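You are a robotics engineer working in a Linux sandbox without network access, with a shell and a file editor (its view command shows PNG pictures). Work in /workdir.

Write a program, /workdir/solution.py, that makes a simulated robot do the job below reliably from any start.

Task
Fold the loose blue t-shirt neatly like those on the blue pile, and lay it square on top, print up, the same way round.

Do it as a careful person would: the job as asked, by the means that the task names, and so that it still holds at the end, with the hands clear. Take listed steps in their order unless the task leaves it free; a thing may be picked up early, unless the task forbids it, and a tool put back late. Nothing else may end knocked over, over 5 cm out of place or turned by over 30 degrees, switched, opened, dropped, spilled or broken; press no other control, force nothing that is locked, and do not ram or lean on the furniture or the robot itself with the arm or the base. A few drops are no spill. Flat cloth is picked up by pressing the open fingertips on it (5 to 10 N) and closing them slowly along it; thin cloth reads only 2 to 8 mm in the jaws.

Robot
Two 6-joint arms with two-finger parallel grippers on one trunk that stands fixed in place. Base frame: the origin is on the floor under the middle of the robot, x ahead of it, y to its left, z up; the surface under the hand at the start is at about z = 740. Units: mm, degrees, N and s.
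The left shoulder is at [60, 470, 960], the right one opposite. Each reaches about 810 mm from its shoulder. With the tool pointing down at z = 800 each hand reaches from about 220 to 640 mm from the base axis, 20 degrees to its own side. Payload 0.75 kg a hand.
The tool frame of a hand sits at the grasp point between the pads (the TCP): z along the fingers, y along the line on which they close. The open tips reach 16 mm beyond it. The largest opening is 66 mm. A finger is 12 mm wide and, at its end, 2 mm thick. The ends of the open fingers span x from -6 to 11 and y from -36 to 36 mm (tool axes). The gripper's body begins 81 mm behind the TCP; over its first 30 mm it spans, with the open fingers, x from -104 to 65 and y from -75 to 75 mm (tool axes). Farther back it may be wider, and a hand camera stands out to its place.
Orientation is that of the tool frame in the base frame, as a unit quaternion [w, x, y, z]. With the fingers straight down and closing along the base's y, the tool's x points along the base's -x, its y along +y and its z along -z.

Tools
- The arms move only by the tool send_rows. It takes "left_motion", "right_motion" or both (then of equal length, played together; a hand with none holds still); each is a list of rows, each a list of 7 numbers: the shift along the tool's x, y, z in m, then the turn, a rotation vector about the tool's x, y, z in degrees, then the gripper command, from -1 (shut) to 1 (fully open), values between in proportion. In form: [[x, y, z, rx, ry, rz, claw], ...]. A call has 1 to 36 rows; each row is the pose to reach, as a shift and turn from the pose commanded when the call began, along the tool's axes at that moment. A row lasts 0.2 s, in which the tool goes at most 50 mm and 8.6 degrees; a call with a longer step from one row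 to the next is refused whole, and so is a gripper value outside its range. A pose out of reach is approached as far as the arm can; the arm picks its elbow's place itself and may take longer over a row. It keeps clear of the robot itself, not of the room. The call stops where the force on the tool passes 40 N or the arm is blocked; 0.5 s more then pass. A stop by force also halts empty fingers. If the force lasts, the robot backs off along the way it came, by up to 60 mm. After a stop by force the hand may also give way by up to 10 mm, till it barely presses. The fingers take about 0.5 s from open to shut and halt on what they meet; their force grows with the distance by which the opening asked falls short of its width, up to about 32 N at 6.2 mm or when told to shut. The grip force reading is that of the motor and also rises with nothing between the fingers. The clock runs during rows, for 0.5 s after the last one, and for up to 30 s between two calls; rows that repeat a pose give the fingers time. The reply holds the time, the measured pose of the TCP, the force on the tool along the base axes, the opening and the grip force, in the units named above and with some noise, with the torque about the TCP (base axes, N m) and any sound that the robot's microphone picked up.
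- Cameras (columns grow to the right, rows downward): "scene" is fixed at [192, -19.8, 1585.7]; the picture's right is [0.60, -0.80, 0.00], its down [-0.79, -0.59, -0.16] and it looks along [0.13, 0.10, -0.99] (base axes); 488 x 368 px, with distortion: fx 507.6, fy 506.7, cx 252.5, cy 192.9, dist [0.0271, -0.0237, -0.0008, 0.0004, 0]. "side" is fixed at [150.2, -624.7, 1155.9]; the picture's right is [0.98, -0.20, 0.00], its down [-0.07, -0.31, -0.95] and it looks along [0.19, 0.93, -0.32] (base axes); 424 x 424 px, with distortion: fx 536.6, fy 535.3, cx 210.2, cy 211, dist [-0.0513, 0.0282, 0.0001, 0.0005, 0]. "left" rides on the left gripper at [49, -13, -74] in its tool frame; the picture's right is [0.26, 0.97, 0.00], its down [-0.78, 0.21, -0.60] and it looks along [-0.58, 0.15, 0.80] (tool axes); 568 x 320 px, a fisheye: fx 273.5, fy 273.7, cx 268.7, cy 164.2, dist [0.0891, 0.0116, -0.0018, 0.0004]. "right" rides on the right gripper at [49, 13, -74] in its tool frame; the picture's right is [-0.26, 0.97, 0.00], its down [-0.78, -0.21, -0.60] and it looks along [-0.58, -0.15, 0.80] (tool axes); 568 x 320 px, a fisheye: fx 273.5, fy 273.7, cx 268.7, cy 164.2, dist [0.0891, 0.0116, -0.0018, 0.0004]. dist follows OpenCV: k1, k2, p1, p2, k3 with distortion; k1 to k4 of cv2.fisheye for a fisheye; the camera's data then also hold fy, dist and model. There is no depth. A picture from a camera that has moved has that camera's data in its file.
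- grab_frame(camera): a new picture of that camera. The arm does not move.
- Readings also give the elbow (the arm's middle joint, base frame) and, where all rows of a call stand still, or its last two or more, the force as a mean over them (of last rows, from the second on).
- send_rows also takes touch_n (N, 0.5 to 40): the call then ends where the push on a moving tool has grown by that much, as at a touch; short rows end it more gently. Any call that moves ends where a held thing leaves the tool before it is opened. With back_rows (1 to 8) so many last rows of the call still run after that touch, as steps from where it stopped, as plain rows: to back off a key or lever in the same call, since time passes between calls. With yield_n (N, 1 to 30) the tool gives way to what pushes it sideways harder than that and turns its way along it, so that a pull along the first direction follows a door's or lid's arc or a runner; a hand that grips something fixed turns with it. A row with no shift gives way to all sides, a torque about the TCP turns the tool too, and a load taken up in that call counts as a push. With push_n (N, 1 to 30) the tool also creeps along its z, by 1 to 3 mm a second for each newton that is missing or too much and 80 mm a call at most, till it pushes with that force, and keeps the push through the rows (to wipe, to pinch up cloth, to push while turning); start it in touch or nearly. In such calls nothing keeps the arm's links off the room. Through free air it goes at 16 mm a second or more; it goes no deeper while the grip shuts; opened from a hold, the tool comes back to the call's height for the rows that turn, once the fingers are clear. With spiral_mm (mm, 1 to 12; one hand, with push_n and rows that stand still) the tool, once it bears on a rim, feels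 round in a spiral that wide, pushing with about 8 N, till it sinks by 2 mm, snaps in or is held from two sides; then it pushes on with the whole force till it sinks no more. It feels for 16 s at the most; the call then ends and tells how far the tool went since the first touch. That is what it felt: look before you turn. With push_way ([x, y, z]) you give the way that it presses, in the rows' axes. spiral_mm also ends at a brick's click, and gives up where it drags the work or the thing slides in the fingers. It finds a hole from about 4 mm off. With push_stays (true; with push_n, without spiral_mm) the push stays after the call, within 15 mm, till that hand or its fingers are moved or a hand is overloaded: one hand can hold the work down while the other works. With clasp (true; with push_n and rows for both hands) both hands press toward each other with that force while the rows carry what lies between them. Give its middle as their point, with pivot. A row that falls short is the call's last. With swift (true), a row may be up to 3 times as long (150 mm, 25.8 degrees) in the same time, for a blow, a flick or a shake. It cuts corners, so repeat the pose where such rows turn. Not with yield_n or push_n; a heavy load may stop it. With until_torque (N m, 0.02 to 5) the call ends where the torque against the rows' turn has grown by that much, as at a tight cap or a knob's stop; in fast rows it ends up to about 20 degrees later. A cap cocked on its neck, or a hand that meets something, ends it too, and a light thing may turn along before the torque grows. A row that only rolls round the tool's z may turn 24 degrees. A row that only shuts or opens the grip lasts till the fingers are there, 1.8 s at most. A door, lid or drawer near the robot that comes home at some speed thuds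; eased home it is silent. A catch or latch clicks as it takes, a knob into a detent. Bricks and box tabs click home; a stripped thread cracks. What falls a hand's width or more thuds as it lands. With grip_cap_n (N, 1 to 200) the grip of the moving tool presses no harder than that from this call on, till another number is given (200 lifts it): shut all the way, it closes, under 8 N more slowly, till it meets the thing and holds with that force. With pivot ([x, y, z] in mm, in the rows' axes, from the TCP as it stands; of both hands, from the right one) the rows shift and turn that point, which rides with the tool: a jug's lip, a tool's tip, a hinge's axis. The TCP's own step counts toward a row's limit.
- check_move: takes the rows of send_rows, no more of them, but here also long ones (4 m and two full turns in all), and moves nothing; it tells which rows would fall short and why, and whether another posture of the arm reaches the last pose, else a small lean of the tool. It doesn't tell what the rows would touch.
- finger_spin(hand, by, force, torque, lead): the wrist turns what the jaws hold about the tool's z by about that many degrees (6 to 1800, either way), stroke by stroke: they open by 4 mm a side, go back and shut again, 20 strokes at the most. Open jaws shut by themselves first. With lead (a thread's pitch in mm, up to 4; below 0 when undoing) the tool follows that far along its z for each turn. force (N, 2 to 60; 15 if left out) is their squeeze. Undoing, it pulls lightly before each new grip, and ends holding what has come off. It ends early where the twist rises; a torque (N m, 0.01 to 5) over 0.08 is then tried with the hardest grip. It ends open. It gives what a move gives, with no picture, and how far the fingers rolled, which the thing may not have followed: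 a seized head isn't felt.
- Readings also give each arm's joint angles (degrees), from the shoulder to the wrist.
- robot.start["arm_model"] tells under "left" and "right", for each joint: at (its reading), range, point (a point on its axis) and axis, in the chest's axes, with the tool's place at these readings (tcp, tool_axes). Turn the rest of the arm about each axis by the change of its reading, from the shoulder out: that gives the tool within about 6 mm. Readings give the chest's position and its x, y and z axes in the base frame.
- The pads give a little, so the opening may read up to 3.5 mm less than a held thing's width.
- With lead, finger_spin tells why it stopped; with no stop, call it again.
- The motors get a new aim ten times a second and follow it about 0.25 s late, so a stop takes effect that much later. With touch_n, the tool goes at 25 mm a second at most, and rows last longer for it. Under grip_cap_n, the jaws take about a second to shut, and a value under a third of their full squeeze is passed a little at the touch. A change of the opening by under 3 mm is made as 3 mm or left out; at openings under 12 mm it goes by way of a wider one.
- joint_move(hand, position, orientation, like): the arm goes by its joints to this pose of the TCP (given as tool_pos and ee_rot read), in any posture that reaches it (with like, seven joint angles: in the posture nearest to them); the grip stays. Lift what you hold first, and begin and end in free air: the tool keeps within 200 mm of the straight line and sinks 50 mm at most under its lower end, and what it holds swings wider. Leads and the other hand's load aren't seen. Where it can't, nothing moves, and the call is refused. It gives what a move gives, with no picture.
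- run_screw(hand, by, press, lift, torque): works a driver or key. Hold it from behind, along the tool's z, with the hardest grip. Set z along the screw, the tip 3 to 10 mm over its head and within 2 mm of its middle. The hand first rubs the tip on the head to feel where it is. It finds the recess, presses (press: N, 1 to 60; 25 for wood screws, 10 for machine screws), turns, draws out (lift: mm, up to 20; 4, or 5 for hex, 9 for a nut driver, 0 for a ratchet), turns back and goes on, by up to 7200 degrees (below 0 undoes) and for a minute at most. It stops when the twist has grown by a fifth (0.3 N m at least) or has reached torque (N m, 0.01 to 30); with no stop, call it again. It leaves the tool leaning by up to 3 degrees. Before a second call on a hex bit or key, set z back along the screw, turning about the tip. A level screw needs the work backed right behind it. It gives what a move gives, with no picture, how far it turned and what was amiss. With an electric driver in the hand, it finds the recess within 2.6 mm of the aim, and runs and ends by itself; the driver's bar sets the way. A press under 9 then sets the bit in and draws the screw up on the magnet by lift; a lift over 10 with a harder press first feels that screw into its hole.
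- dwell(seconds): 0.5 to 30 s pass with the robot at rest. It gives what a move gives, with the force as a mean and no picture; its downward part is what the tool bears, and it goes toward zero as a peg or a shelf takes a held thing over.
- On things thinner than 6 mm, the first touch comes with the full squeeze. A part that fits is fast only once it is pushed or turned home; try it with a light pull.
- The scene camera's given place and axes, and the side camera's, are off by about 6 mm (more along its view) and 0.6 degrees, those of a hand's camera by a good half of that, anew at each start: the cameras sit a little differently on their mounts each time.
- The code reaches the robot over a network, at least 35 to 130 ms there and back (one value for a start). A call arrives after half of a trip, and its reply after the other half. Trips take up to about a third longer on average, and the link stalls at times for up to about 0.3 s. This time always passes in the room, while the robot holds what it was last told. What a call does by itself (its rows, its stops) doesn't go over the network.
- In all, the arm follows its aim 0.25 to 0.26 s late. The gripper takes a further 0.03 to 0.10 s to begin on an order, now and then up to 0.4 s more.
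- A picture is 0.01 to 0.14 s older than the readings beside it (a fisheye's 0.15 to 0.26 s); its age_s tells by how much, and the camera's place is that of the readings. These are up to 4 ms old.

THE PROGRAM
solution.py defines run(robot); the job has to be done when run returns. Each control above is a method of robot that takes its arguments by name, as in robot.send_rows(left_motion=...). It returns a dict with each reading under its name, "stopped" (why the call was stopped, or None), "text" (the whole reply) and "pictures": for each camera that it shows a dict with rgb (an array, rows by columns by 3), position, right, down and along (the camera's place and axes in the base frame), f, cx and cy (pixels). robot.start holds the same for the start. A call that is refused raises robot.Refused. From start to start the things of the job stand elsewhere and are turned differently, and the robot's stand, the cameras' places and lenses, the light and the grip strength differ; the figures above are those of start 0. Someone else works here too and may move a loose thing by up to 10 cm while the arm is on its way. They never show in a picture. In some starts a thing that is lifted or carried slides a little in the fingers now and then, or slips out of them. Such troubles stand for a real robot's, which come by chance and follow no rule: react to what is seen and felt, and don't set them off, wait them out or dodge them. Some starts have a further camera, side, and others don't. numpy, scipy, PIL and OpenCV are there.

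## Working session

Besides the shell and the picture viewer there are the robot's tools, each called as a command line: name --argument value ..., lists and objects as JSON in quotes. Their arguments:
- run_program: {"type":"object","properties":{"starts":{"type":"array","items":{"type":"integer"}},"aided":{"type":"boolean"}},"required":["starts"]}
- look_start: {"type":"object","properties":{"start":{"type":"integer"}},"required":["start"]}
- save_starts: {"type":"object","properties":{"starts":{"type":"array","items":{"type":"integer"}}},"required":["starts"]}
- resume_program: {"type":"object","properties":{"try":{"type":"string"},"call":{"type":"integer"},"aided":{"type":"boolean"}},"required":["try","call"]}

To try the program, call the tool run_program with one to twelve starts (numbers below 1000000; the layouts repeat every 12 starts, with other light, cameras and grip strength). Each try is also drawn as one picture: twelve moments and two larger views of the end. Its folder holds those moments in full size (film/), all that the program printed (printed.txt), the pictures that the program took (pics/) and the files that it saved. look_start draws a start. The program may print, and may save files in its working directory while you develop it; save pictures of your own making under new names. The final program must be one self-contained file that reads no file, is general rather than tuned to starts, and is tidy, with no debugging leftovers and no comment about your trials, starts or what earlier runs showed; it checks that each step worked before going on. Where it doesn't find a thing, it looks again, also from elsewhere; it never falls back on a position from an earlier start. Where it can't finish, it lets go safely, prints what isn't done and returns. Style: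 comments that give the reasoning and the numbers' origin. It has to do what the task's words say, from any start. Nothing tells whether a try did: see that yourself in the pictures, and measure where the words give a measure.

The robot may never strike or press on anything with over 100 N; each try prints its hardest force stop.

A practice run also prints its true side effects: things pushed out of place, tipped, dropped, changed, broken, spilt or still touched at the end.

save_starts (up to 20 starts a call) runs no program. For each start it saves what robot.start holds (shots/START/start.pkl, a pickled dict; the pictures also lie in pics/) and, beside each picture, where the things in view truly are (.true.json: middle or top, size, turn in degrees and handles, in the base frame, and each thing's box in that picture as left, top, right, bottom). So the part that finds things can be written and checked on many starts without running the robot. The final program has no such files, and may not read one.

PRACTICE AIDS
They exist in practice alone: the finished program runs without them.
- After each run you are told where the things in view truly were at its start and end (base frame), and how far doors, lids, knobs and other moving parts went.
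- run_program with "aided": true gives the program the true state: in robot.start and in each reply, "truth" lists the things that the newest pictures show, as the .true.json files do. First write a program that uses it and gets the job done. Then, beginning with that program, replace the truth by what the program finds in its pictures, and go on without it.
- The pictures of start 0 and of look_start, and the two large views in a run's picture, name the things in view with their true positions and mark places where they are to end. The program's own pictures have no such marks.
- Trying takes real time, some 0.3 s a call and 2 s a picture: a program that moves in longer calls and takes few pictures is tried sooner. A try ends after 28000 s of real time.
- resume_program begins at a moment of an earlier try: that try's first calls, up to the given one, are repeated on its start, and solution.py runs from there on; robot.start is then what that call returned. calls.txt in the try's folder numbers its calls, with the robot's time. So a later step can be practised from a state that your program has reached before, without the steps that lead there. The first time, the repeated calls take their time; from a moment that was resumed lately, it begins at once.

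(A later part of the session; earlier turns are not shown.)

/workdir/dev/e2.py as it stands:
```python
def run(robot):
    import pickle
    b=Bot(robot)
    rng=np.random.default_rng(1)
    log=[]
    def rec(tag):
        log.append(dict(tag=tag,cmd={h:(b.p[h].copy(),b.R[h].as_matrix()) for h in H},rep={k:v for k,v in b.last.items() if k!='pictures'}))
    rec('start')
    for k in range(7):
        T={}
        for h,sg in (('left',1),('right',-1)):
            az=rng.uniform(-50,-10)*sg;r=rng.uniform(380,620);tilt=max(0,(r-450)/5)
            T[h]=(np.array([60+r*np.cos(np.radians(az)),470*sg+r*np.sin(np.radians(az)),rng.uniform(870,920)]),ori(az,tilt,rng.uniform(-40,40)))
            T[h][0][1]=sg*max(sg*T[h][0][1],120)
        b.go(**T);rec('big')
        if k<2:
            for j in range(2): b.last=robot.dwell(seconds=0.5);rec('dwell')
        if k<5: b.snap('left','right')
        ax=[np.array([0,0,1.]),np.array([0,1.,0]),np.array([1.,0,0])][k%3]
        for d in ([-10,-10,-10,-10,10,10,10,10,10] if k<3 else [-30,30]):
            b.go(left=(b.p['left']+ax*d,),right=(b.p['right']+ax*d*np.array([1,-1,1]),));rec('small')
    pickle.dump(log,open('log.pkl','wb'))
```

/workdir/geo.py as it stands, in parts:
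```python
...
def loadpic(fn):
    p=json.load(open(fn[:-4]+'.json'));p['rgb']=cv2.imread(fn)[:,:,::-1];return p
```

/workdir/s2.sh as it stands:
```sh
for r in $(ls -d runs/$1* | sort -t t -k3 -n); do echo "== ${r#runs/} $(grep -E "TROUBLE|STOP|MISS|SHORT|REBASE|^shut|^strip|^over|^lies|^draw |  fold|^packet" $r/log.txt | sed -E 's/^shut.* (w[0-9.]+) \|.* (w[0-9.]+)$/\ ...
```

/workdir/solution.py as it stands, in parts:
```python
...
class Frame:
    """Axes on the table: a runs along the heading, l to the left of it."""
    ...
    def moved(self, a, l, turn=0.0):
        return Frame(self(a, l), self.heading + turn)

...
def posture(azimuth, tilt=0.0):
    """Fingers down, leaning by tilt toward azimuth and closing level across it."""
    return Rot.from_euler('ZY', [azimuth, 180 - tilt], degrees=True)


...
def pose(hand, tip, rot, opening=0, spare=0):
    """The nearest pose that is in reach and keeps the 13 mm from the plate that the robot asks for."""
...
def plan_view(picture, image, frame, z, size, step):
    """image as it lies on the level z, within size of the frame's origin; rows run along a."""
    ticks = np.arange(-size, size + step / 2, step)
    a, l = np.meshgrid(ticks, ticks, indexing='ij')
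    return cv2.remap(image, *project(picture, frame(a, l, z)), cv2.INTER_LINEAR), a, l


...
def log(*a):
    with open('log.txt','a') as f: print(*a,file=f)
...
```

```bash
cd /workdir && sh s2.sh 067; python e2.py 067 6 2
```

```text
== 067_start25 w1.9;w1.9;W[192, 190, 184, 183, 189] ;w3.3;W[190, 191, 188, 186, 189] ;w3.3,w2.2;f221,219 h 19.5 a-7.8;f217,215 h 16.5 a-2.2;P[225 200];P[224 199];w3.7;P[229 193];w9.2;over [69 3] -4.0;draw 5 [-63 0 0];w3.3;lies [ 2 -5] 2.0 [9 7 2 5];
== 067_start26 w2.6;w2.0;W[187, 187, 184, 181, 183] ;w4.3;W[185, 187, 187, 182, 181] ;w3.3,w3.6;f216,217 h 16.5 a0.0;P[222 195];P[223 193];w3.6;P[222 194];w10.6;over [52 -6] 0.0;draw 10 [-46 6 0];w4.3;lies [-6 -8] -2.0 [12 18 22 18];
== 067_start28 w3.3;w2.3;W[184, 187, 186, 184, 186] ;w3.3;W[183, 188, 186, 185, 186] ;w3.6,w2.6;f218,222 h 8.5 a-0.1;f215,218 h 8.5 a0.2;P[221 192];P[222 191];w4.0;P[225 196];w13.9;over [84 2] 6.0;draw -15 [-79 -6 0];w11.9;SHORT ["left hand out of reach, approached as far as the arm can: row 6 (row 6: the arm would meet the robot's body; short by 4.0 ;lies [ 4 -0] -8.0 [11 32 34 15];
== 067_start32 w2.4;w2.4;W[181, 183, 185, 184, 186] ;w3.7;W[180, 185, 186, 184, 185] ;w2.7,w2.7;f225,222 h 14.5 a4.1;f218,215 h 12.5 a2.0;f217,215 h 11.5 a1.8;P[222 198];P[222 197];w3.7;P[232 200];w10.5;over [55 -5] 6.0;draw -10 [-50 6 0];w3.4;lies [-7 1] -2.0 [ 9 12 17 16];
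== 067_start35 w2.3;w2.3;W[192, 193, 188, 186, 186] ;w2.0;W[192, 192, 189, 186, 187] ;w3.2,w3.5;f218,217 h 14.5 a-1.8;P[225 209];P[225 209];w3.5;P[226 212];w7.2;over [ 72 -10] 8.0;draw -10 [-67 6 0];SHORT ["left hand out of reach, approached as far as the arm can: row 9 (row 9: the arm would meet the robot's body; short by 5.0 ;w3.5;lies [-4 -1] -4.0 [ 4 17 24 17];
== 067_start48 w1.8;w2.1;W[190, 189, 185, 184, 186] ;w2.5;W[188, 192, 192, 186, 186] ;w3.1,w0.0;MISS ['right'];w1.8;f217,218 h 16.5 a1.7;P[225 202];P[223 201];w3.5;P[220 197];w9.0;over [60 -6] 6.0;draw -10 [-55 6 0];w3.4;lies [-8 -8] 4.0 [22 22 11 11];
067_start25 drag [-1. 10.] 5 corners [[8, -106], [1, 75], [224, -107], [210, 98]] yaw 2 hem [[212, 66], [224, -80]] neck [181.   7.] top 849
067_start26 drag [-0.  9.] 4 corners [[4, -94], [4, 88], [219, -101], [217, 70]] yaw 0 hem [[203, 44], [217, -75]] neck [186.  -4.] top 851
067_start28 drag [0. 8.] 5 corners [[-9, -92], [10, 89], [199, -117], [229, 64]] yaw -6 hem [[220, 38], [203, -84]] neck [179. -24.] top 840
067_start32 drag [-0. 10.] 6 corners [[2, -83], [18, 97], [220, -103], [232, 96]] yaw -5 hem [[225, 67], [219, -74]] neck [183.  16.] top 849
067_start35 drag [-1. 13.] 6 corners [[-5, -100], [12, 89], [205, -118], [214, 99]] yaw -5 hem [[217, 67], [204, -79]] neck [185. -16.] top 844
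067_start48 drag [-1.  7.] 4 corners [[11, -86], [13, 96], [224, -87], [217, 115]] yaw -1 hem [[219, 88], [219, -51]] neck [197.  14.] top 844
```

View /workdir/m.png

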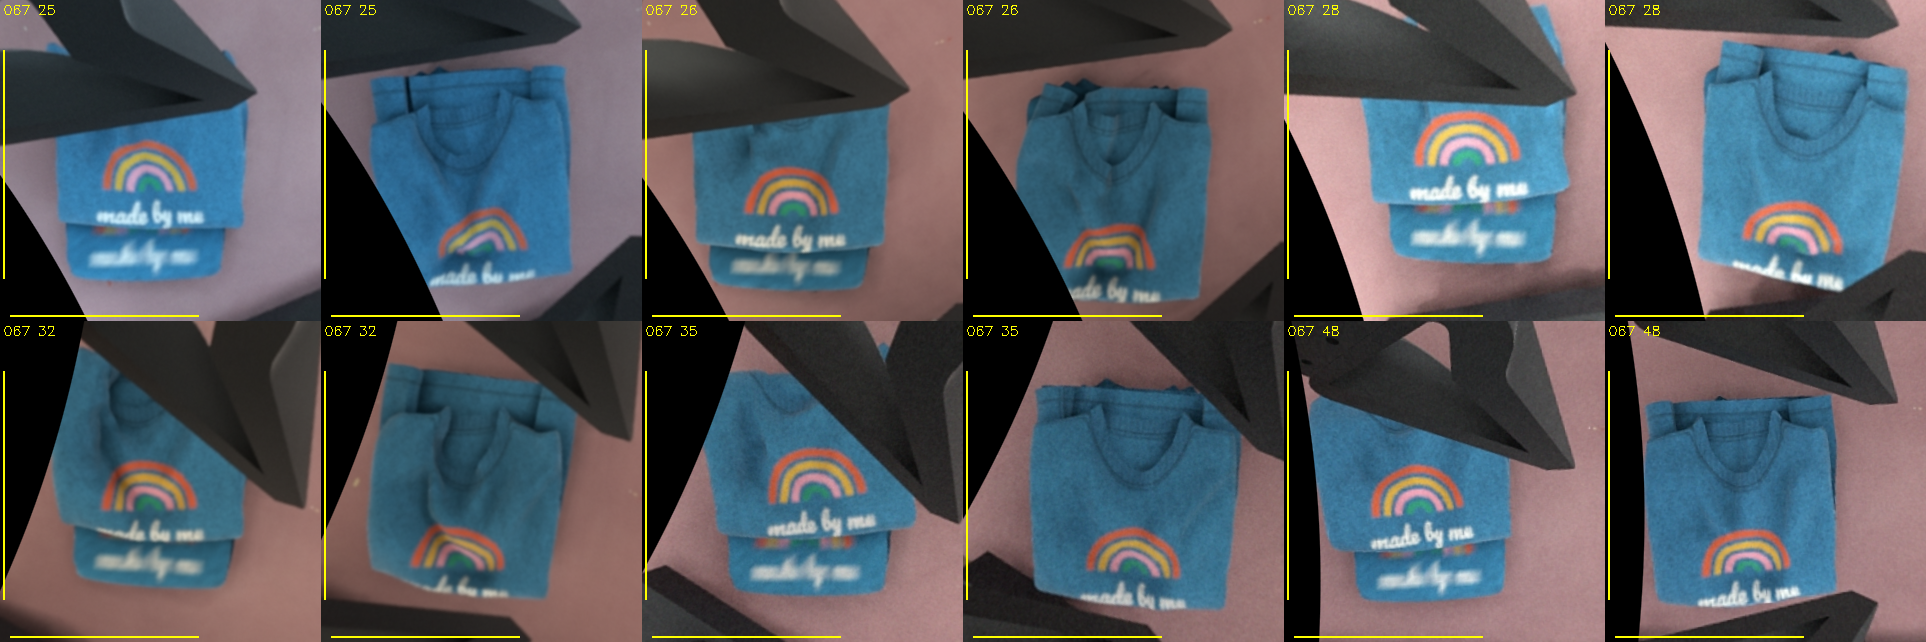

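```bash
cd /workdir && cp -r src dev/src_067 && python - <<'E'
import glob,cv2,numpy as np,re,json
from geo import *
exec(open('solution.py').read())
for az,tilt in((128,34),(128,40),(140,34),(115,34),(100,34),(150,30),(160,30)):
    print(az,tilt,[pose('left',np.array([150.,70+dy,774]),posture(-az+h,tilt))[0][0] for dy,h in((0,0),(0,7),(0,-7))])
print(json.load(open(glob.glob('shots/0/pics/*scene.true.json')[0] if glob.glob('shots/0/pics/*scene.true.json') else glob.glob('shots/0/**/*.true.json',recursive=True)[0])).__str__()[:900])
row=[];row2=[]
for r in sorted(glob.glob('runs/067*')):
    L=open(r+'/log.txt').read();x,y,h=map(float,re.findall(r'strip \[ *(\S+) +(\S+) *\] (\S+)',L)[-1]);F=Frame((x,y),h)
    sc=sorted(glob.glob(r+'/pics/*scene.png'));n=[int(v) for v in re.findall(r'MARK land (\d+)',L)]
    p=loadpic(sc[n[-1]]);row.append(plan_view(p,np.ascontiguousarray(p['rgb'][:,:,::-1]),F.moved(110,0),760,150,1)[0][::-1,::-1])
    x,y,h=map(float,re.findall(r'PILE pile \[(\S+), (\S+), \S+ (\S+)',L)[0])
    ps=[p for p in map(loadpic,sorted(glob.glob(r+'/pics/*left.png'))) if p['position'][2]>1060 and p['along'][2]<-.9]
    row2.append(plan_view(ps[-4],np.ascontiguousarray(ps[-4]['rgb'][:,:,::-1]),Frame((x,y),h),802,150,1)[0][::-1,::-1])
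cv2.imwrite('m.png',np.vstack([np.hstack(row),np.hstack(row2)]))
E
grep -h "^land" runs/067*/log.txt | cut -c1-130; grep -h "^rainbow" runs/067*/log.txt | tr '\n' ';' | sed 's/rainbow//g;s/array//g'
```

```text
128 34 [np.float64(205.0), np.float64(213.0), np.float64(204.0)]
128 40 [np.float64(205.0), np.float64(210.0), np.float64(204.0)]
140 34 [np.float64(203.0), np.float64(204.0), np.float64(201.0)]
115 34 [np.float64(224.0), np.float64(235.0), np.float64(212.0)]
100 34 [np.float64(248.0), np.float64(258.0), np.float64(237.0)]
150 30 [np.float64(200.0), np.float64(202.0), np.float64(198.0)]
160 30 [np.float64(197.0), np.float64(199.0), np.float64(195.0)]
{'time_s': 0.0, 'things': [{'name': 'blue t-shirt', 'centre': [457.0, -1.0, 742.0], 'corners': [[304.0, -242.0, 742.0], [657.0, -192.0, 743.0], [469.0, 276.0, 743.0], [180.0, 67.0, 742.0]], 'top_z': 748.0, 'own_corners': [[304.0, -242.0, 742.0], [180.0, 67.0, 742.0], [469.0, 276.0, 743.0], [657.0, -192.0, 743.0]], 'lies_open': 1.0, 'neck': [645.0, 75.0, 742.0], 'box': [212, 19, 506, 304]}, {'name': 'folded blue t-shirt', 'centre': [363.0, 419.0, 792.0], 'size': [189.0, 229.0, 21.0], 'yaw': -88.0, 'tilt': 0, 'foot_top_z': [782.0, 802.0], 'box': [35, 31, 151, 108]}, {'name': 'folded blue t-shirt', 'centre': [376.0, 420.0, 771.0], 'size': [189.0, 229.0, 21.0], 'yaw': -87.0, 'tilt': 0, 'foot_top_z': [758.0, 783.0], 'box': [114, 63, 159, 110]}, {'name': 'folded blue t-shirt', 'centre': [369.0, 423.0, 750.0], 'size': [189.0, 229.0, 21.0], 'yaw': -90.0, 'tilt': 0, 'foot_top_z': [738.0, 762.0], 
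land t 85.1 | l [279. 119. 774.] e[ 3. -1.  5.] F[ 2. -0.  4.] w3.0 | r [261. -32. 774.] e[4. 4. 7.] F[1. 1. 4.] w1.9
land t 86.8 | l [268. 128. 774.] e[ 0.  1. -4.] F[ 8. -6. -6.] w3.0 | r [254. -23. 774.] e[1. 0. 3.] F[-3. -6.  4.] w1.9
land t 76.6 | l [254.  17. 774.] e[ 6. -1.  5.] F[ 2. -1.  4.] w3.0 | r [ 279. -125.  774.] e[4. 3. 6.] F[1. 0. 3.] w3.0
land t 83.1 | l [287. 103. 774.] e[ 5. -3.  6.] F[ 2. -1.  5.] w3.3 | r [264. -50. 774.] e[5. 2. 6.] F[2. 2. 3.] w2.6
land t 84.6 | l [282. 104. 774.] e[ 4. -2.  2.] F[ 4. -3.  1.] w3.3 | r [252. -49. 774.] e[ 3.  0. -1.] F[ 6.  6. -1.] w2.6
land t 88.2 | l [262.  32. 774.] e[ 2. -3.  7.] F[ 2. -1.  5.] w2.4 | r [ 276. -114.  774.] e[3. 2. 6.] F[1. 0. 4.] w2.4
land t 89.8 | l [244.  25. 774.] e[ 2. -2.  1.] F[ 4. -4. -0.] w2.4 | r [ 264. -120.  774.] e[ 1. -0. -4.] F[ 8.  6. -6.] w2.4
land t 91.4 | l [239.  22. 774.] e[ 3. -0. -0.] F[ 4. -5. -1.] w2.4 | r [ 264. -122.  774.] e[-1.  1. -4.] F[ 6.  6. -7.] w2.4
land t 86.3 | l [291. 101. 774.] e[ 4. -0.  5.] F[ 1. -0.  4.] w3.2 | r [285. -59. 774.] e[2. 1. 3.] F[1. 1. 4.] w3.2
land t 91.9 | l [258.  42. 774.] e[ 6. -2.  6.] F[ 1. -1.  3.] w2.7 | r [ 283. -110.  774.] e[3. 1. 7.] F[2. 1. 3.] w1.8
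 0.45 (([35., -2.]), 0.0); 0.36 (([52., -4.]), 0.0); 0.29 (([94., -0.]), -4.0); 0.26 (([28., -6.]), 2.0); 0.55 (([35., -0.]), -2.0); 0.8 (([52., -4.]), 0.0); 0.57 (([77., -6.]), 0.0); 0.54 (([ 18., -10.]), -2.0); 0.36 (([30., -0.]), -2.0); 0.65 (([58.,  6.]), 0.0); 0.41 (([104.,   4.]), 6.0); 0.46 (([24., -4.]), -8.0); 0.66 (([34.,  1.]), 2.0); 0.82 (([50.,  7.]), 2.0); 0.6 (([78., -2.]), 6.0); 0.62 (([17.,  1.]), -2.0); 0.48 (([38., -8.]), -2.0); 0.76 (([54.,  1.]), 0.0); 0.5 (([101., -14.]), 8.0); 0.51 (([ 23., -11.]), -4.0); 0.34 (([40., -0.]), 0.0); 0.72 (([47., 14.]), -2.0); 0.5 (([89., -4.]), 6.0); 0.49 (([22., -6.]), 4.0);
```

View /workdir/m.png

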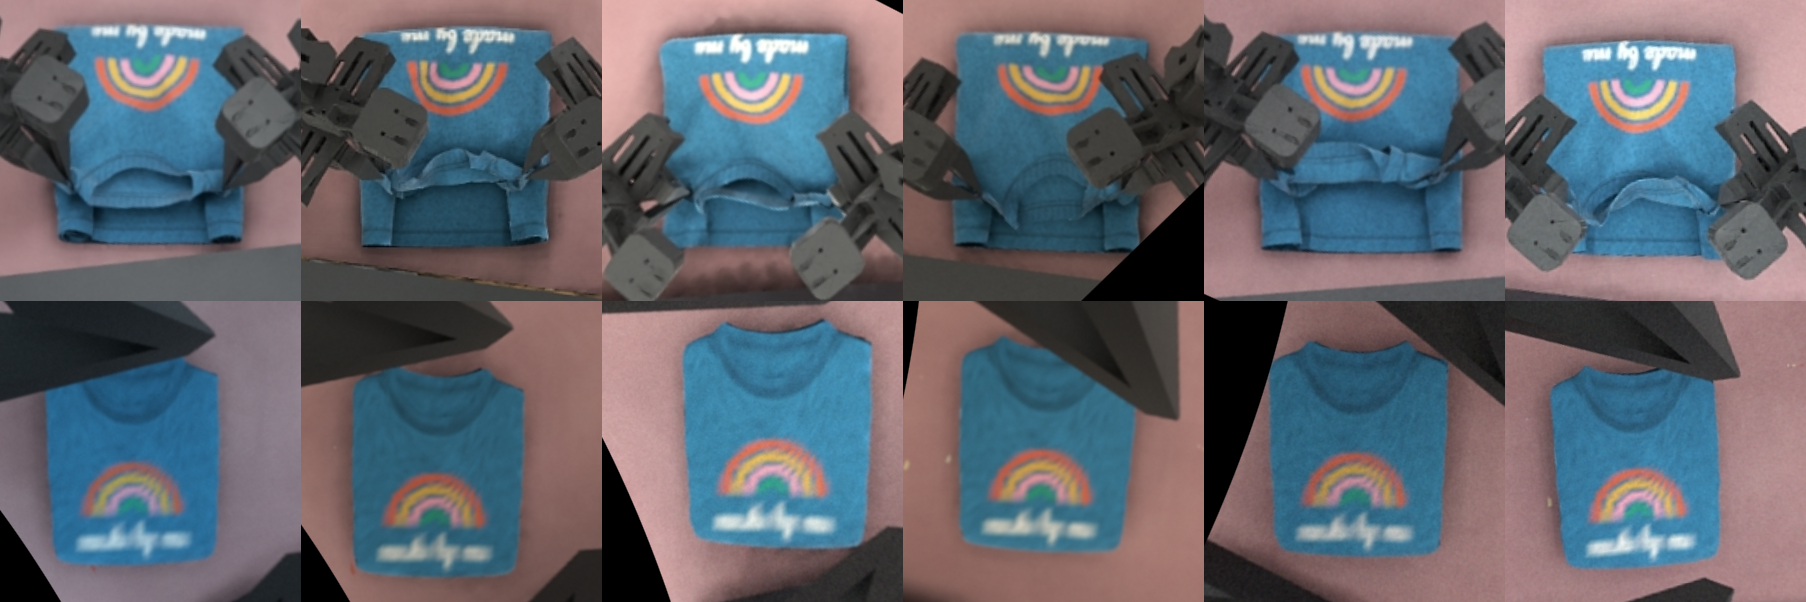

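```bash
cd /workdir && cat src/a_base.py && cat mk.py
```

```text
import re

import cv2
import numpy as np
from scipy import ndimage
from scipy.spatial.transform import Rotation as Rot

HANDS = ('left', 'right')
SIDE = {'left': 1, 'right': -1}
TABLE = 740.0
CLOTH = TABLE + 4       # top of the flat shirt: two layers of 2 mm


class Trouble(Exception):
    """A step did not work; the text says which."""


# ---------------------------------------------------------------- geometry

def unit(angle):
    return np.array([np.cos(np.radians(angle)), np.sin(np.radians(angle)), 0.0])


def bearing(v):
    return float(np.degrees(np.arctan2(v[1], v[0])))


class Frame:
    """Axes on the table: a runs along the heading, l to the left of it."""

    def __init__(self, origin, heading):
        self.origin = np.array([origin[0], origin[1], 0.0])
        self.heading = float(heading)
        self.axes = np.array([unit(heading), unit(heading + 90), [0, 0, 1]])

    def __call__(self, a, l, z=0.0):
        return self.origin + np.stack(np.broadcast_arrays(a, l, z), -1) @ self.axes

    def local(self, points):
        return (np.asarray(points)[..., :2] - self.origin[:2]) @ self.axes[:2, :2].T

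    def moved(self, a, l, turn=0.0):
        return Frame(self(a, l), self.heading + turn)

    def shifted(self, by):
        return Frame(self.origin[:2] + by[:2], self.heading)


# -------------------------------------------------------------------- arms

SHOULDER = {h: np.array([60.0, 470.0 * SIDE[h], 960.0]) for h in HANDS}
TIP = np.array([2.0, 0.0, 16.0])    # middle of the fingertips, tool axes
# Corners of the gripper's body, camera and fingers, tool axes.
HULL = np.array([(x, y, -81) for x in (-37, 25) for y in (-73, 73)]
                + [(61, y, z) for y in (-25, 25) for z in (-62, -86)] + [(-104, y, -81) for y in (-20, 20)]
                + [(x, y, -55) for x in (-25, 25) for y in (-37, 37)]
                + [(0, y, 16) for y in (-20, 20)], float)


def posture(azimuth, tilt=0.0):
    """Fingers down, leaning by tilt toward azimuth and closing level across it."""
    return Rot.from_euler('ZY', [azimuth, 180 - tilt], degrees=True)


def tilt_of(rot):
    return np.degrees(np.arccos(np.clip(-rot.apply([0, 0, 1])[2], -1, 1)))


def in_reach(hand, tip, rot, spare=0.0):
    """The wrist lies 216 mm behind the tips, on two links of 303 mm.

    The shoulder joint ends with the upper arm 9 degrees above level; 2 more are kept.
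    """
    wrist = tip - rot.apply([2, 0, 216]) - SHOULDER[hand]
    far = np.linalg.norm(wrist) + spare
    return far <= 594 and np.degrees(np.arccos(far / 606) + np.arcsin(wrist[2] / far)) >= 11


def reached(hand, tip, rot, spare):
    """The pose nearest to this one that is in reach: it leans out first, then falls short.

    At 48 degrees the hand's camera comes down to the level of the tips.
    """
    out = bearing(tip - SHOULDER[hand])
    while not in_reach(hand, tip, rot, spare if tilt_of(rot) < 40 else 0):
        if tilt_of(rot) < 48:
            rot = Rot.from_rotvec(unit(out - 90) * np.radians(0.5)) * rot
        else:
            tip = tip - unit(out)
    return tip, rot


def level_posture(hand, tip, azimuth, least=0, spare=6):
    """Posture in which both fingertips meet the table at tip, or None if there is none."""
    for tilt in range(least, 43, 2):
        if in_reach(hand, np.r_[tip[:2], TABLE - 10], posture(azimuth, tilt), spare):
            return posture(azimuth, tilt)
    return None


def plate_gap(tip, rot):
    """Room between the hand and the robot's base plate (x < 175, z < 830)."""
    points = tip + rot.apply(HULL - TIP)
    return np.maximum(points[:, 0] - 175, points[:, 2] - 830).min()


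def pose(hand, tip, rot, opening=0, spare=0):
    """The nearest pose that is in reach and keeps the 13 mm from the plate that the robot asks for."""
    for _ in range(3):
        while plate_gap(tip, rot) < 13:
            tip = tip + [1, 0, 0]
        tip, rot = reached(hand, tip, rot, spare)
    return tip, rot, opening


def claw(opening):
    return -1.0 if opening <= 0 else min(1.0, opening / 33 - 1)


class Arms:
    """Moves the fingertips through absolute poses: (place, rotation, opening in mm)."""

    def __init__(self, robot):
        self.robot = robot
        self.last = robot.start
        self.goal = {h: (self.tip(h), self.rot(h), 66) for h in HANDS}
        self.scene_error = np.zeros(3)      # where the hands find things, less where the scene camera shows them

    def rot(self, hand):
        w, x, y, z = self.last[hand + '_ee_rot']
        return Rot.from_quat([x, y, z, w])

    def tip(self, hand):
        return np.array(self.last[hand + '_tool_pos']) + self.rot(hand).apply(TIP)

    def lag(self, hand):
        """How far the soft arm rests from its command."""
        return self.tip(hand) - self.goal[hand][0]

    def width(self, hand):
        return self.last[hand + '_gripper_width']

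    def press(self, hand):
        return self.last[hand + '_contact_force'][2]

    def picture(self, camera):
        reply = self.robot.grab_frame(camera=camera)
        dev_picture(reply)  #DEV
        picture = reply['pictures'][camera]
        return dict(picture, position=picture['position'] + self.scene_error) if camera == 'scene' else picture

    def nudge(self, hand, by=(0, 0, 0), opening=None):
        tip, rot, old = self.goal[hand]
        return tip + by, rot, old if opening is None else opening

    def play(self, paths, **options):
        """Runs the hands' lists of poses together, cut into rows of lawful length."""
        count = max(len(path) for path in paths.values())
        rows, at = {h: [] for h in paths}, {h: self.goal[h] for h in paths}
        for i in range(count):
            to = {h: path[min(i, len(path) - 1)] for h, path in paths.items()}
            turns = {h: (to[h][1] * at[h][1].inv()).as_rotvec() for h in paths}
            # The TCP lies 16 mm off the tips, so a row's 50 mm are cut to 46.
            parts = 1 + int(max(max(np.linalg.norm(to[h][0] - at[h][0]) / 46,
                                    np.degrees(np.linalg.norm(turns[h])) / 8.4) for h in paths))
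            for h in paths:
                rows[h] += [(at[h][0] + (to[h][0] - at[h][0]) * u, Rot.from_rotvec(turns[h] * u) * at[h][1], to[h][2])
                            for u in np.arange(1, parts + 1) / parts]
            at = to
        done = self.send({h: rows[h][:36] for h in paths}, options)
        if any(rows[h][done:] for h in paths):
            self.play({h: rows[h][done:] for h in paths}, **options)

    def send(self, rows, options):
        """One call. Gives how many rows were run, since a row that falls short is a call's last."""
        motions = {}
        for h, poses in rows.items():
            tip0, rot0, _ = self.goal[h]
            back, tcp0 = rot0.inv(), tip0 - rot0.apply(TIP)
            motions[h + '_motion'] = [[*(back.apply(tip - rot.apply(TIP) - tcp0) / 1000).tolist(),
                                       *(back * rot).as_rotvec(degrees=True).tolist(), claw(opening)]
                                      for tip, rot, opening in poses]
        self.last = self.robot.send_rows(**motions, **options)
        if self.last['stopped']: log('STOPPED', self.last['stopped'], self.last['text'].replace('\n', ' ; ')[:900])  #DEV
        short = re.findall(r'(left|right) hand out of reach.*?row (\d+).*?short by ([\d.]+) mm and ([\d.]+)', self.last['text'])
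        if short: log('SHORT', [l for l in self.last['text'].split('\n') if 'out of reach' in l], {h: (p[-1][0].round(), tilt_of(p[-1][1]).round()) for h, p in rows.items()})  #DEV
        done = min([int(row) for _, row, _, _ in short] + [len(poses) for poses in rows.values()])
        for h, poses in rows.items():
            self.goal[h] = poses[done - 1]
        # Rows count from the pose commanded. After a shortfall or a stop, that is about where the hand is.
        for h, _, millimetres, degrees in short:
            tip, rot, opening = self.goal[h]
            self.goal[h] = self.tip(h) if float(millimetres) > 5 else tip, self.rot(h) if float(degrees) > 1 else rot, opening
        if self.last['stopped']:
            for h in rows:
                self.rebase(h)
            raise Trouble('a move was stopped: ' + self.last['stopped'])
        return done

    def rebase(self, hand):
        self.goal[hand] = self.tip(hand), self.rot(hand), self.goal[hand][2]

    def park(self, hands=HANDS):
        """High up and aside, out of the scene camera's view of the shirt."""
        self.play({h: [(np.array([300.0, 540.0 * SIDE[h], 995.0]), posture(-50 * SIDE[h]), self.goal[h][2])]
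                   for h in hands})
        # Here a hand rests within 9 mm and 2 degrees of its command. More is left over from a stop.
        for h in hands:
            if np.linalg.norm(self.lag(h)) > 10 or (self.rot(h) * self.goal[h][1].inv()).magnitude() > np.radians(2.5):
                log('REBASE', h, self.lag(h).round(), np.degrees((self.rot(h) * self.goal[h][1].inv()).magnitude()))  #DEV
                self.rebase(h)

    def clear(self):
        """Lets go of everything, lifts the hands straight off the cloth and parks them."""
        low = [h for h in HANDS if self.tip(h)[2] < 900]
        if low:
            let_go(self, low, 44)
        self.park()


def let_go(arms, hands, opening, lift=90):
    """Opens and lifts the hands. One that presses is eased first, or its opening fingers would snag."""
    ease = {h: np.clip(arms.lag(h)[2] - 5, 0, 15) for h in hands}
    arms.play({h: [pose(h, *arms.nudge(h, (0, 0, ease[h])))]
               + [pose(h, *arms.nudge(h, (0, 0, ease[h] + up), opening)) for up in (0, 20, lift)] for h in hands})
import sys,pickle,glob,os
keys={tuple(pickle.load(open(f,'rb'))['left_tool_pos']):int(f.split('/')[1]) for f in glob.glob('shots/*/start.pkl')}
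fs=sorted(glob.glob('src/[a-z]_*.py'))
src=''.join(open(f).read() for f in fs)
if sys.argv[1:]==['final']:
    src=''.join(l for l in src.splitlines(True) if '#DEV' not in l)
else:
    src+=open('src/dev.py').read()+f"KEYS={keys!r}\n"+''.join(open('src/'+a+'.py').read()+'\n' for a in sys.argv[1:])
open('solution.py','w').write(src);compile(src,'s','exec')
```

```bash
cd /workdir && cat src/b_see.py src/c_grip.py
```

```text
# ------------------------------------------------------------------ seeing

def mirrored(half):
    return np.array(half + [(a, -l) for a, l in half[::-1]], float)


# Outline of the flat shirt from the middle of its hem, as the cameras measure it: hem corner,
# armpit, the cuff's two ends, shoulder, collar, neck.
SHIRT = mirrored([(0, 166.5), (262, 166), (250, 203), (344, 253), (405, 138), (436, 68), (448, 53),
                  (437, 25), (434, 0)])
# The same with both sides folded in: hem corner, shoulder corner, collar, neck.
STRIP = mirrored([(0, 90), (420, 93), (423, 78), (439, 56), (429, 25), (428, 0)])


def project(picture, points):
    """Columns and rows of base-frame points, by OpenCV's two lens models."""
    rays = points - np.asarray(picture['position'])
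    x, y, z = (rays @ np.asarray(picture[axis]) for axis in ('right', 'down', 'along'))
    k = np.asarray(picture.get('dist', [0] * 5), float)
    if picture.get('model') == 'fisheye':
        r = np.hypot(x, y) + 1e-9
        t = np.arctan2(r, z)
        scale = t * np.polyval([k[3], k[2], k[1], k[0], 1], t * t) / r
        u, v, seen = x * scale, y * scale, t < 1.35
    else:
        x, y = x / np.maximum(z, 1), y / np.maximum(z, 1)
        r2 = x * x + y * y
        scale = np.polyval([k[4], k[1], k[0], 1], r2)
        u = x * scale + 2 * k[2] * x * y + k[3] * (r2 + 2 * x * x)
        v = y * scale + k[2] * (r2 + 2 * y * y) + 2 * k[3] * x * y
        seen = (z > 1) & (r2 < 1.2)
    return (np.where(seen, picture['cx'] + picture['f'] * u, -1e4).astype('f4'),
            np.where(seen, picture['cy'] + picture.get('fy', picture['f']) * v, -1e4).astype('f4'))


def colours(picture):
    """Red, green and blue, and the warmth: red against green, which changes little with light and shadow."""
    red, green, blue = np.moveaxis(cv2.GaussianBlur(np.ascontiguousarray(picture['rgb'], 'f4'), (0, 0), 0.9), 2, 0)
    return red, green, blue, (red - green) / (red + green + 10)


def evidence(picture):
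    """+1 for blue cloth with its print, -1 for the table, 0 for the grey robot, which may hide either."""
    red, green, blue, warmth = colours(picture)
    cloth = ndimage.binary_opening(warmth < -0.11, np.ones((3, 3)))
    # The white lettering counts too, also where it runs over an edge. Its strokes are this wide.
    stroke = 12 if picture.get('model') == 'fisheye' else 4
    letters = (warmth < 0.02) & (green > 130) & (red > 120) & ndimage.binary_dilation(cloth, iterations=stroke)
    # The fingers mirror the table, but with less than half of its pink.
    pink = np.percentile(warmth, 85).clip(0.06, 0.16)
    table = np.maximum(np.clip(4 * warmth / pink - 1.8, 0, 1), green > 170)
    # The rainbow's red and yellow are much deeper than that pink.
    paint = (red > green + 10) & ((red > 1.8 * green + 10) | (green > 1.35 * blue + 10))
    table[ndimage.binary_dilation(paint, iterations=stroke // 3)] = 0
    return np.where(ndimage.binary_fill_holes(cloth | letters), 1, -table).astype('f4')


def plan_view(picture, image, frame, z, size, step):
    """image as it lies on the level z, within size of the frame's origin; rows run along a."""
    ticks = np.arange(-size, size + step / 2, step)
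    a, l = np.meshgrid(ticks, ticks, indexing='ij')
    return cv2.remap(image, *project(picture, frame(a, l, z)), cv2.INTER_LINEAR), a, l


def drawn(corners, cells):
    """The polygon with these corners (row, column) as a square image."""
    return cv2.fillPoly(np.zeros((cells, cells), 'u1'), [np.round(corners[:, ::-1] * 16).astype('i4')], 1, cv2.LINE_8, 4)


def match(picture, outline, frame, at, size, reach, turns, step, z=TABLE + 2, focus=None, skip=0):
    """The frame, up to reach away and turned about the point at, in which outline fits best.

    Also gives the share of the evidence that agrees (1 is all). With focus, what lies within
    that distance of at counts most. skip names a side (1 is the left) that is left out.
    """
    size, reach = round(size / step) * step, round(reach / step) * step
    middle = frame.moved(*at)
    seen, a, l = plan_view(picture, evidence(picture), middle, z, size, step)
    if focus:
        seen *= np.exp(-(a * a + l * l) / (2 * focus ** 2)).astype('f4')
    seen[skip * (l + at[1]) > 60] = 0
    # Without both cloth and table in view there is no edge to go by.
    if min(seen.clip(0, 1).sum(), -seen.clip(-1, 0).sum()) < 0.03 * np.abs(seen).sum() + 1:
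        return frame, 0.0
    cells, best = round(2 * (size + reach) / step) + 1, None
    for turn in turns:
        shape = drawn((Frame((0, 0), turn)(*(outline - at).T)[:, :2] + size + reach) / step, cells)
        score = cv2.matchTemplate(shape.astype('f4') * 2 - 1, seen, cv2.TM_CCORR) / np.abs(seen).sum()
        shifts = reach - np.arange(len(score)) * step
        # Along a straight edge all shifts fit alike, so the smallest is preferred.
        merit = score - 0.01 * (shifts[:, None] ** 2 + shifts ** 2) / reach ** 2 - (3e-5 * turn ** 2 if focus else 0)
        i, j = np.unravel_index(merit.argmax(), merit.shape)
        if best is None or merit[i, j] > best[0]:
            best = merit[i, j], float(score[i, j]), middle.moved(shifts[i], shifts[j], turn)
    return best[2].moved(-at[0], -at[1]), best[1]


def locate(picture, outline, frame, reach, turn=16, z=TABLE + 2, skip=0):
    """Where the shirt, with this outline, has got to from frame: first roughly, then finely."""
    middle = (outline[:, 0].max() / 2, 0)
    size, step = middle[0] + 65, 3 if reach <= 60 else 5
    frame, _ = match(picture, outline, frame, middle, size + reach / 3, reach, np.arange(-turn, turn + 1, step - 1), step, z, skip=skip)
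    frame, fit = match(picture, outline, frame, middle, size, 3 * step, np.arange(-3, 3.1, 0.5), 1.5, z, skip=skip)
    log('locate', frame.origin[:2].round(), round(frame.heading, 1), round(fit, 2))  #DEV
    if fit < 0.85:
        raise Trouble('the shirt does not lie as it should')
    return frame


def silhouette(picture, outline, frame, z=TABLE + 8):
    """The true rim, in frame's axes, of cloth that has about this outline.

    Not every scene camera sees the whole table; where it sees nothing, the outline stands in.
    Folded edges are round and stand out most about 8 mm over the table.
    """
    middle = np.array([outline[:, 0].max() / 2, 0])
    seen, _, _ = plan_view(picture, evidence(picture), frame.moved(*middle), z, 330, 1)
    expected = drawn(outline - middle + 330, len(seen)) > 0
    hidden = ndimage.binary_dilation(ndimage.binary_opening(seen == 0, np.ones((15, 15))), iterations=4)
    pieces, _ = ndimage.label(np.where(hidden, expected, seen > 0))
    piece = (pieces == np.bincount(pieces[expected & (pieces > 0)]).argmax()).astype('u1')
    rim = max(cv2.findContours(piece, cv2.RETR_EXTERNAL, cv2.CHAIN_APPROX_NONE)[0], key=len)
    return rim[:, 0, ::-1] + middle - 330


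def rainbow(picture, frame, z):
    """The frame of the print's rainbow, from the middle of its base to its crown, in a folded shirt's axes."""
    warmth = plan_view(picture, colours(picture)[3], frame.moved(115, 0), z, 170, 1.5)[0]
    # The table is warm too, but has no blue on both sides of it.
    blue = ndimage.binary_opening(warmth < -0.11, np.ones((5, 5))).cumsum(axis=1)
    arcs = (warmth > 0.06) & (blue > 0) & (blue < blue[:, -1:])
    along, across = np.mgrid[-45:46, -45:46] * 1.5
    radius, best = np.hypot(along, across), (0, None)
    for turn in range(-40, 41, 2):
        # The warm arcs fill half a ring from 22 to 50 mm; within 14 mm round it all is blue.
        ahead = along * unit(turn)[0] + across * unit(turn)[1]
        ring = np.clip(ahead / 1.5 + 0.5, 0, 1) * (abs(radius - 36) < 14)
        score = cv2.matchTemplate(arcs.astype('f4'), (2 * ring - (ahead > -14) * (radius < 64)).astype('f4'), cv2.TM_CCORR)
        score = ndimage.gaussian_filter(score, 1) / ring.sum()
        i, j = np.unravel_index(score.argmax(), score.shape)
        if score[i, j] > best[0]:
            best = score[i, j], Frame(((i + 45) * 1.5 - 170 + 115, (j + 45) * 1.5 - 170), turn)
    log('rainbow', round(best[0], 2), best[1] and (best[1].origin[:2].round(), best[1].heading))  #DEV
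    if best[0] < 0.2:
        raise Trouble('the print does not show')
    return best[1]


def edge_beyond(picture, frame, span, lanes, z=TABLE + 8):
    """Where, within span, the cloth ends along each lane l. Lanes in which an arm hides that are left out."""
    steps = np.arange(*span)
    seen = cv2.remap(evidence(picture), *project(picture, frame(steps, lanes[:, None], z)), cv2.INTER_LINEAR)
    # The end is the first cloth with bare table right behind it.
    table = ndimage.minimum_filter1d(seen < -0.3, 8, axis=1)
    ends = (seen[:, :-10] > 0) & (seen[:, 1:-9] <= 0) & table[:, 10:]
    clear = ends.any(axis=1)
    return lanes[clear], steps[ends.argmax(axis=1)[clear]] + 0.5


def line_through(xs, ys, ends, wish):
    """The best line's values at the two ends. Where too little shows, it is taken to lie as wished."""
    share = (xs - ends[0]) / (ends[1] - ends[0])
    return np.linalg.lstsq(np.r_[np.c_[1 - share, share], 0.5 * np.eye(2)], np.r_[ys, 0.5 * wish], rcond=None)[0]


def side_at(rim, side, a, span=25):
    """How far the rim (in a frame's axes) lies to that side of the axis, round a."""
    near = rim[(abs(rim[:, 0] - a) < span) & (side * rim[:, 1] > 0)]
    if len(near) < span:
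        raise Trouble('an edge of the shirt is missing')
    return float(np.median(side * near[:, 1]))


# ---------------------------------------------------------------- gripping

class Spot:
    """A place at the cloth's edge, and how a hand stands over it.

    The joints' readings are off by a centimetre or two at the tips, differently in each posture.
    The hand's camera shares that error, so a close-up of the spot gives the frame in which this
    hand, in this posture, truly meets it.

    The jaws close across the outline at its point edge, one finger bite millimetres on the cloth.
    The tips meet something at the height top, and the outline lies at the height z. The hand leans
    by least degrees or more, and hovers higher by thick. It is rolled by roll degrees so that the
    outer finger reaches the table beside thick cloth. A straight edge tells only the offset across it.
    """

    def __init__(self, hand, outline, frame, edge, azimuth, opening, bite,
                 top=CLOTH, z=TABLE + 2, least=0, thick=0, roll=1, straight=False):
        self.hand, self.outline, self.frame, self.edge = hand, outline, frame, np.array(edge, float)
        self.azimuth, self.opening, self.top, self.z = azimuth, opening, top, z
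        self.least, self.thick, self.roll, self.straight = least, thick, roll, straight
        across = unit(azimuth + 90)[:2]
        self.inward = across * np.sign(across @ (outline.mean(axis=0) - self.edge))
        self.at = self.edge + (bite - opening / 2) * self.inward
        self.rot, self.lag, self.rise, self.got = None, np.zeros(3), 0.0, None

    def place(self, z=0.0):
        return self.frame(*self.at, z)

    def stand(self, spare=4):
        """Chooses the posture. Far out, the hand turns toward its arm's line, along which it can lean."""
        if self.rot is not None and in_reach(self.hand, self.place(TABLE - 10), self.rot):
            return
        wish = self.frame.heading + self.azimuth
        toward = np.sign(bearing(self.place() - SHOULDER[self.hand]) - wish)
        options = [(turn, level_posture(self.hand, self.place(), wish + toward * turn, self.least, spare))
                   for turn in range(0, 36, 5)]
        options = [(turn + tilt_of(rot), turn, rot) for turn, rot in options if rot is not None]
        if not options:
            raise Trouble('a place to grip is out of reach')
        _, turn, self.rot = min(options, key=lambda option: option[0])
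        self.azimuth += toward * turn

    def above(self, heights):
        self.stand()
        rot = Rot.from_rotvec(unit(self.frame.heading + bearing(self.inward) - 90) * np.radians(self.roll)) * self.rot
        return [pose(self.hand, self.place(self.top + self.rise + up + self.thick * (up > 20)) - self.lag, rot, self.opening)
                for up in heights]

    def look(self, arms):
        """Moves the frame to where the hand's camera sees the outline. Gives how far that was."""
        frame, fit = match(arms.picture(self.hand), self.outline, self.frame, self.edge, 80, 36,
                           range(-12, 13, 2), 1, z=self.z + self.rise, focus=40)
        shift = frame(*self.edge) - self.frame(*self.edge)
        if self.straight:
            inward = self.inward @ self.frame.axes[:2]
            shift = inward * (inward @ shift)
        log('  look', self.hand, shift[:2].round(), round(frame.heading - self.frame.heading), round(fit, 2), 'lag', arms.lag(self.hand).round(), 'tilt', tilt_of(self.rot).round(), 'az', self.azimuth, 'rise', round(self.rise))  #DEV
        if fit < 0.7:
            raise Trouble('the cloth is not where it was seen')
        self.frame = self.frame.shifted(shift)
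        return np.linalg.norm(shift)


def sight(arms, spot, approach):
    """Hovers over the spot until its place, as this hand reads it, has settled."""
    for _ in range(3):
        arms.play({spot.hand: spot.above(approach)})
        if spot.look(arms) < 14:
            break
        approach = approach[-1:]
    return spot.frame(*spot.edge)


def press_down(arms, hands, force):
    """Lowers the hands until they read that force.

    Friction alone can read nearly as much, so the arm must also have given by 8 mm, or read 6 N more.
    For each newton it gives 1 mm when stretched out, and a third of that near the shoulder.
    """
    for _ in range(8):
        short = {h: force - arms.press(h) for h in hands}
        short = {h: n for h, n in short.items() if n > (1.5 if arms.lag(h)[2] > 8 else -6) and arms.lag(h)[2] < 18}
        if not short:
            return
        give = {h: np.clip(np.linalg.norm(arms.tip(h) - SHOULDER[h]) / 550, 0.3, 1.1) for h in short}
        arms.play({h: [pose(h, *arms.nudge(h, (0, 0, -np.clip(give[h] * n, 3, 7 * give[h]))))] for h, n in short.items()})


def back_off(arms, spots):
    """On the way up a hand trails its command by as much as 20 mm, so it is sent well above the cloth."""
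    let_go(arms, [s.hand for s in spots], spots[0].opening, 55 + spots[0].thick)


def touch(arms, spots, force, within, approach):
    """Sets the open tips on the spots, by the hands' cameras.

    The camera looks at a slant, so a wrong height puts the cloth in a wrong place. The look from
    above is therefore checked by one taken in touch, where the height is known.
    """
    arms.play({s.hand: s.above(approach) for s in spots})
    for s in spots:
        if s.look(arms) > 30:       # nearly as far as one look searches
            sight(arms, s, approach[-1:])
        # Pressing makes the tips skid about 2 mm away from the shoulder.
        s.lag = arms.lag(s.hand) * [1, 1, 0] + 2 * unit(bearing(s.place() - SHOULDER[s.hand]))
    for slack in (1, 1.3, 2, 3):
        arms.play({s.hand: s.above((22, 12, 3, -7)) for s in spots})
        press_down(arms, [s.hand for s in spots], force)
        show(arms, 'down', [s.hand for s in spots])  #DEV
        again = []
        for s in spots:
            s.rise, s.lag = arms.tip(s.hand)[2] - s.top, arms.lag(s.hand) * [1, 1, 0]
            if not s.thick:
                s.look(arms)
            miss = (s.above([0])[0][0] - arms.goal[s.hand][0])[:2]
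            log('  miss', s.hand, miss.round())  #DEV
            if np.linalg.norm(miss) > within * slack:
                again.append(s)
        spots = again
        if not spots:
            return
        back_off(arms, spots)
    raise Trouble('the cloth could not be aimed at')


def pinch(arms, spots, within=6, thinnest=1.0, give=0):
    """Presses the open tips on the spots and shuts them; a hand that got nothing tries again."""
    approach = (90, 50, 24)
    for force in (12, 13, 14, 14):      # as read; some of it is the joints' friction
        touch(arms, spots, force, within, approach)
        approach = (24,)
        for s in spots:
            s.got = s.frame.local(arms.tip(s.hand))
        try:
            arms.play({s.hand: [arms.nudge(s.hand, give * s.inward @ s.frame.axes[:2], 0)] for s in spots}, grip_cap_n=25)
            if give:
                arms.play({s.hand: [arms.goal[s.hand]] * 4 for s in spots})
        except Trouble:
            log('STOP in shut')  #DEV
            # A fingertip has snagged, and the stop has halted the fingers: begin again.
            back_off(arms, spots)
            continue
        show(arms, 'shut', [s.hand for s in spots])  #DEV
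        # Empty jaws read 0; one fold of this cloth reads more than 1 mm.
        spots = [s for s in spots if arms.width(s.hand) < thinnest]
        if not spots:
            return
        log('MISS', [s.hand for s in spots])  #DEV
        # A hand is truly rolled by up to 6 degrees from its reading, so one finger may have hovered.
        # Shutting draws the hand toward the other one, which bore the load.
        for s in spots:
            drawn_in = (s.frame.local(arms.tip(s.hand)) - s.got) @ s.inward - give
            s.at, s.roll = s.at + 3 * s.inward, s.roll + (5 if drawn_in > 0 else -5)
        back_off(arms, spots)
    raise Trouble('the cloth could not be pinched')


def unmoved(arms, outline, frame, within, z=TABLE + 2):
    """Checks that nobody has shifted the shirt since it was seen in frame. The hands may hide most of it."""
    middle = (outline[:, 0].max() / 2, 0)
    now, fit = match(arms.picture('scene'), outline, frame, middle, middle[0] + 100, 110, (-8, -4, 0, 4, 8), 4, z)
    log('unmoved', (now(*middle) - frame(*middle))[:2].round(), round(fit, 2))  #DEV
    if fit > 0.85 and np.linalg.norm(now(*middle) - frame(*middle)) > within:
        raise Trouble('the shirt was moved')
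```

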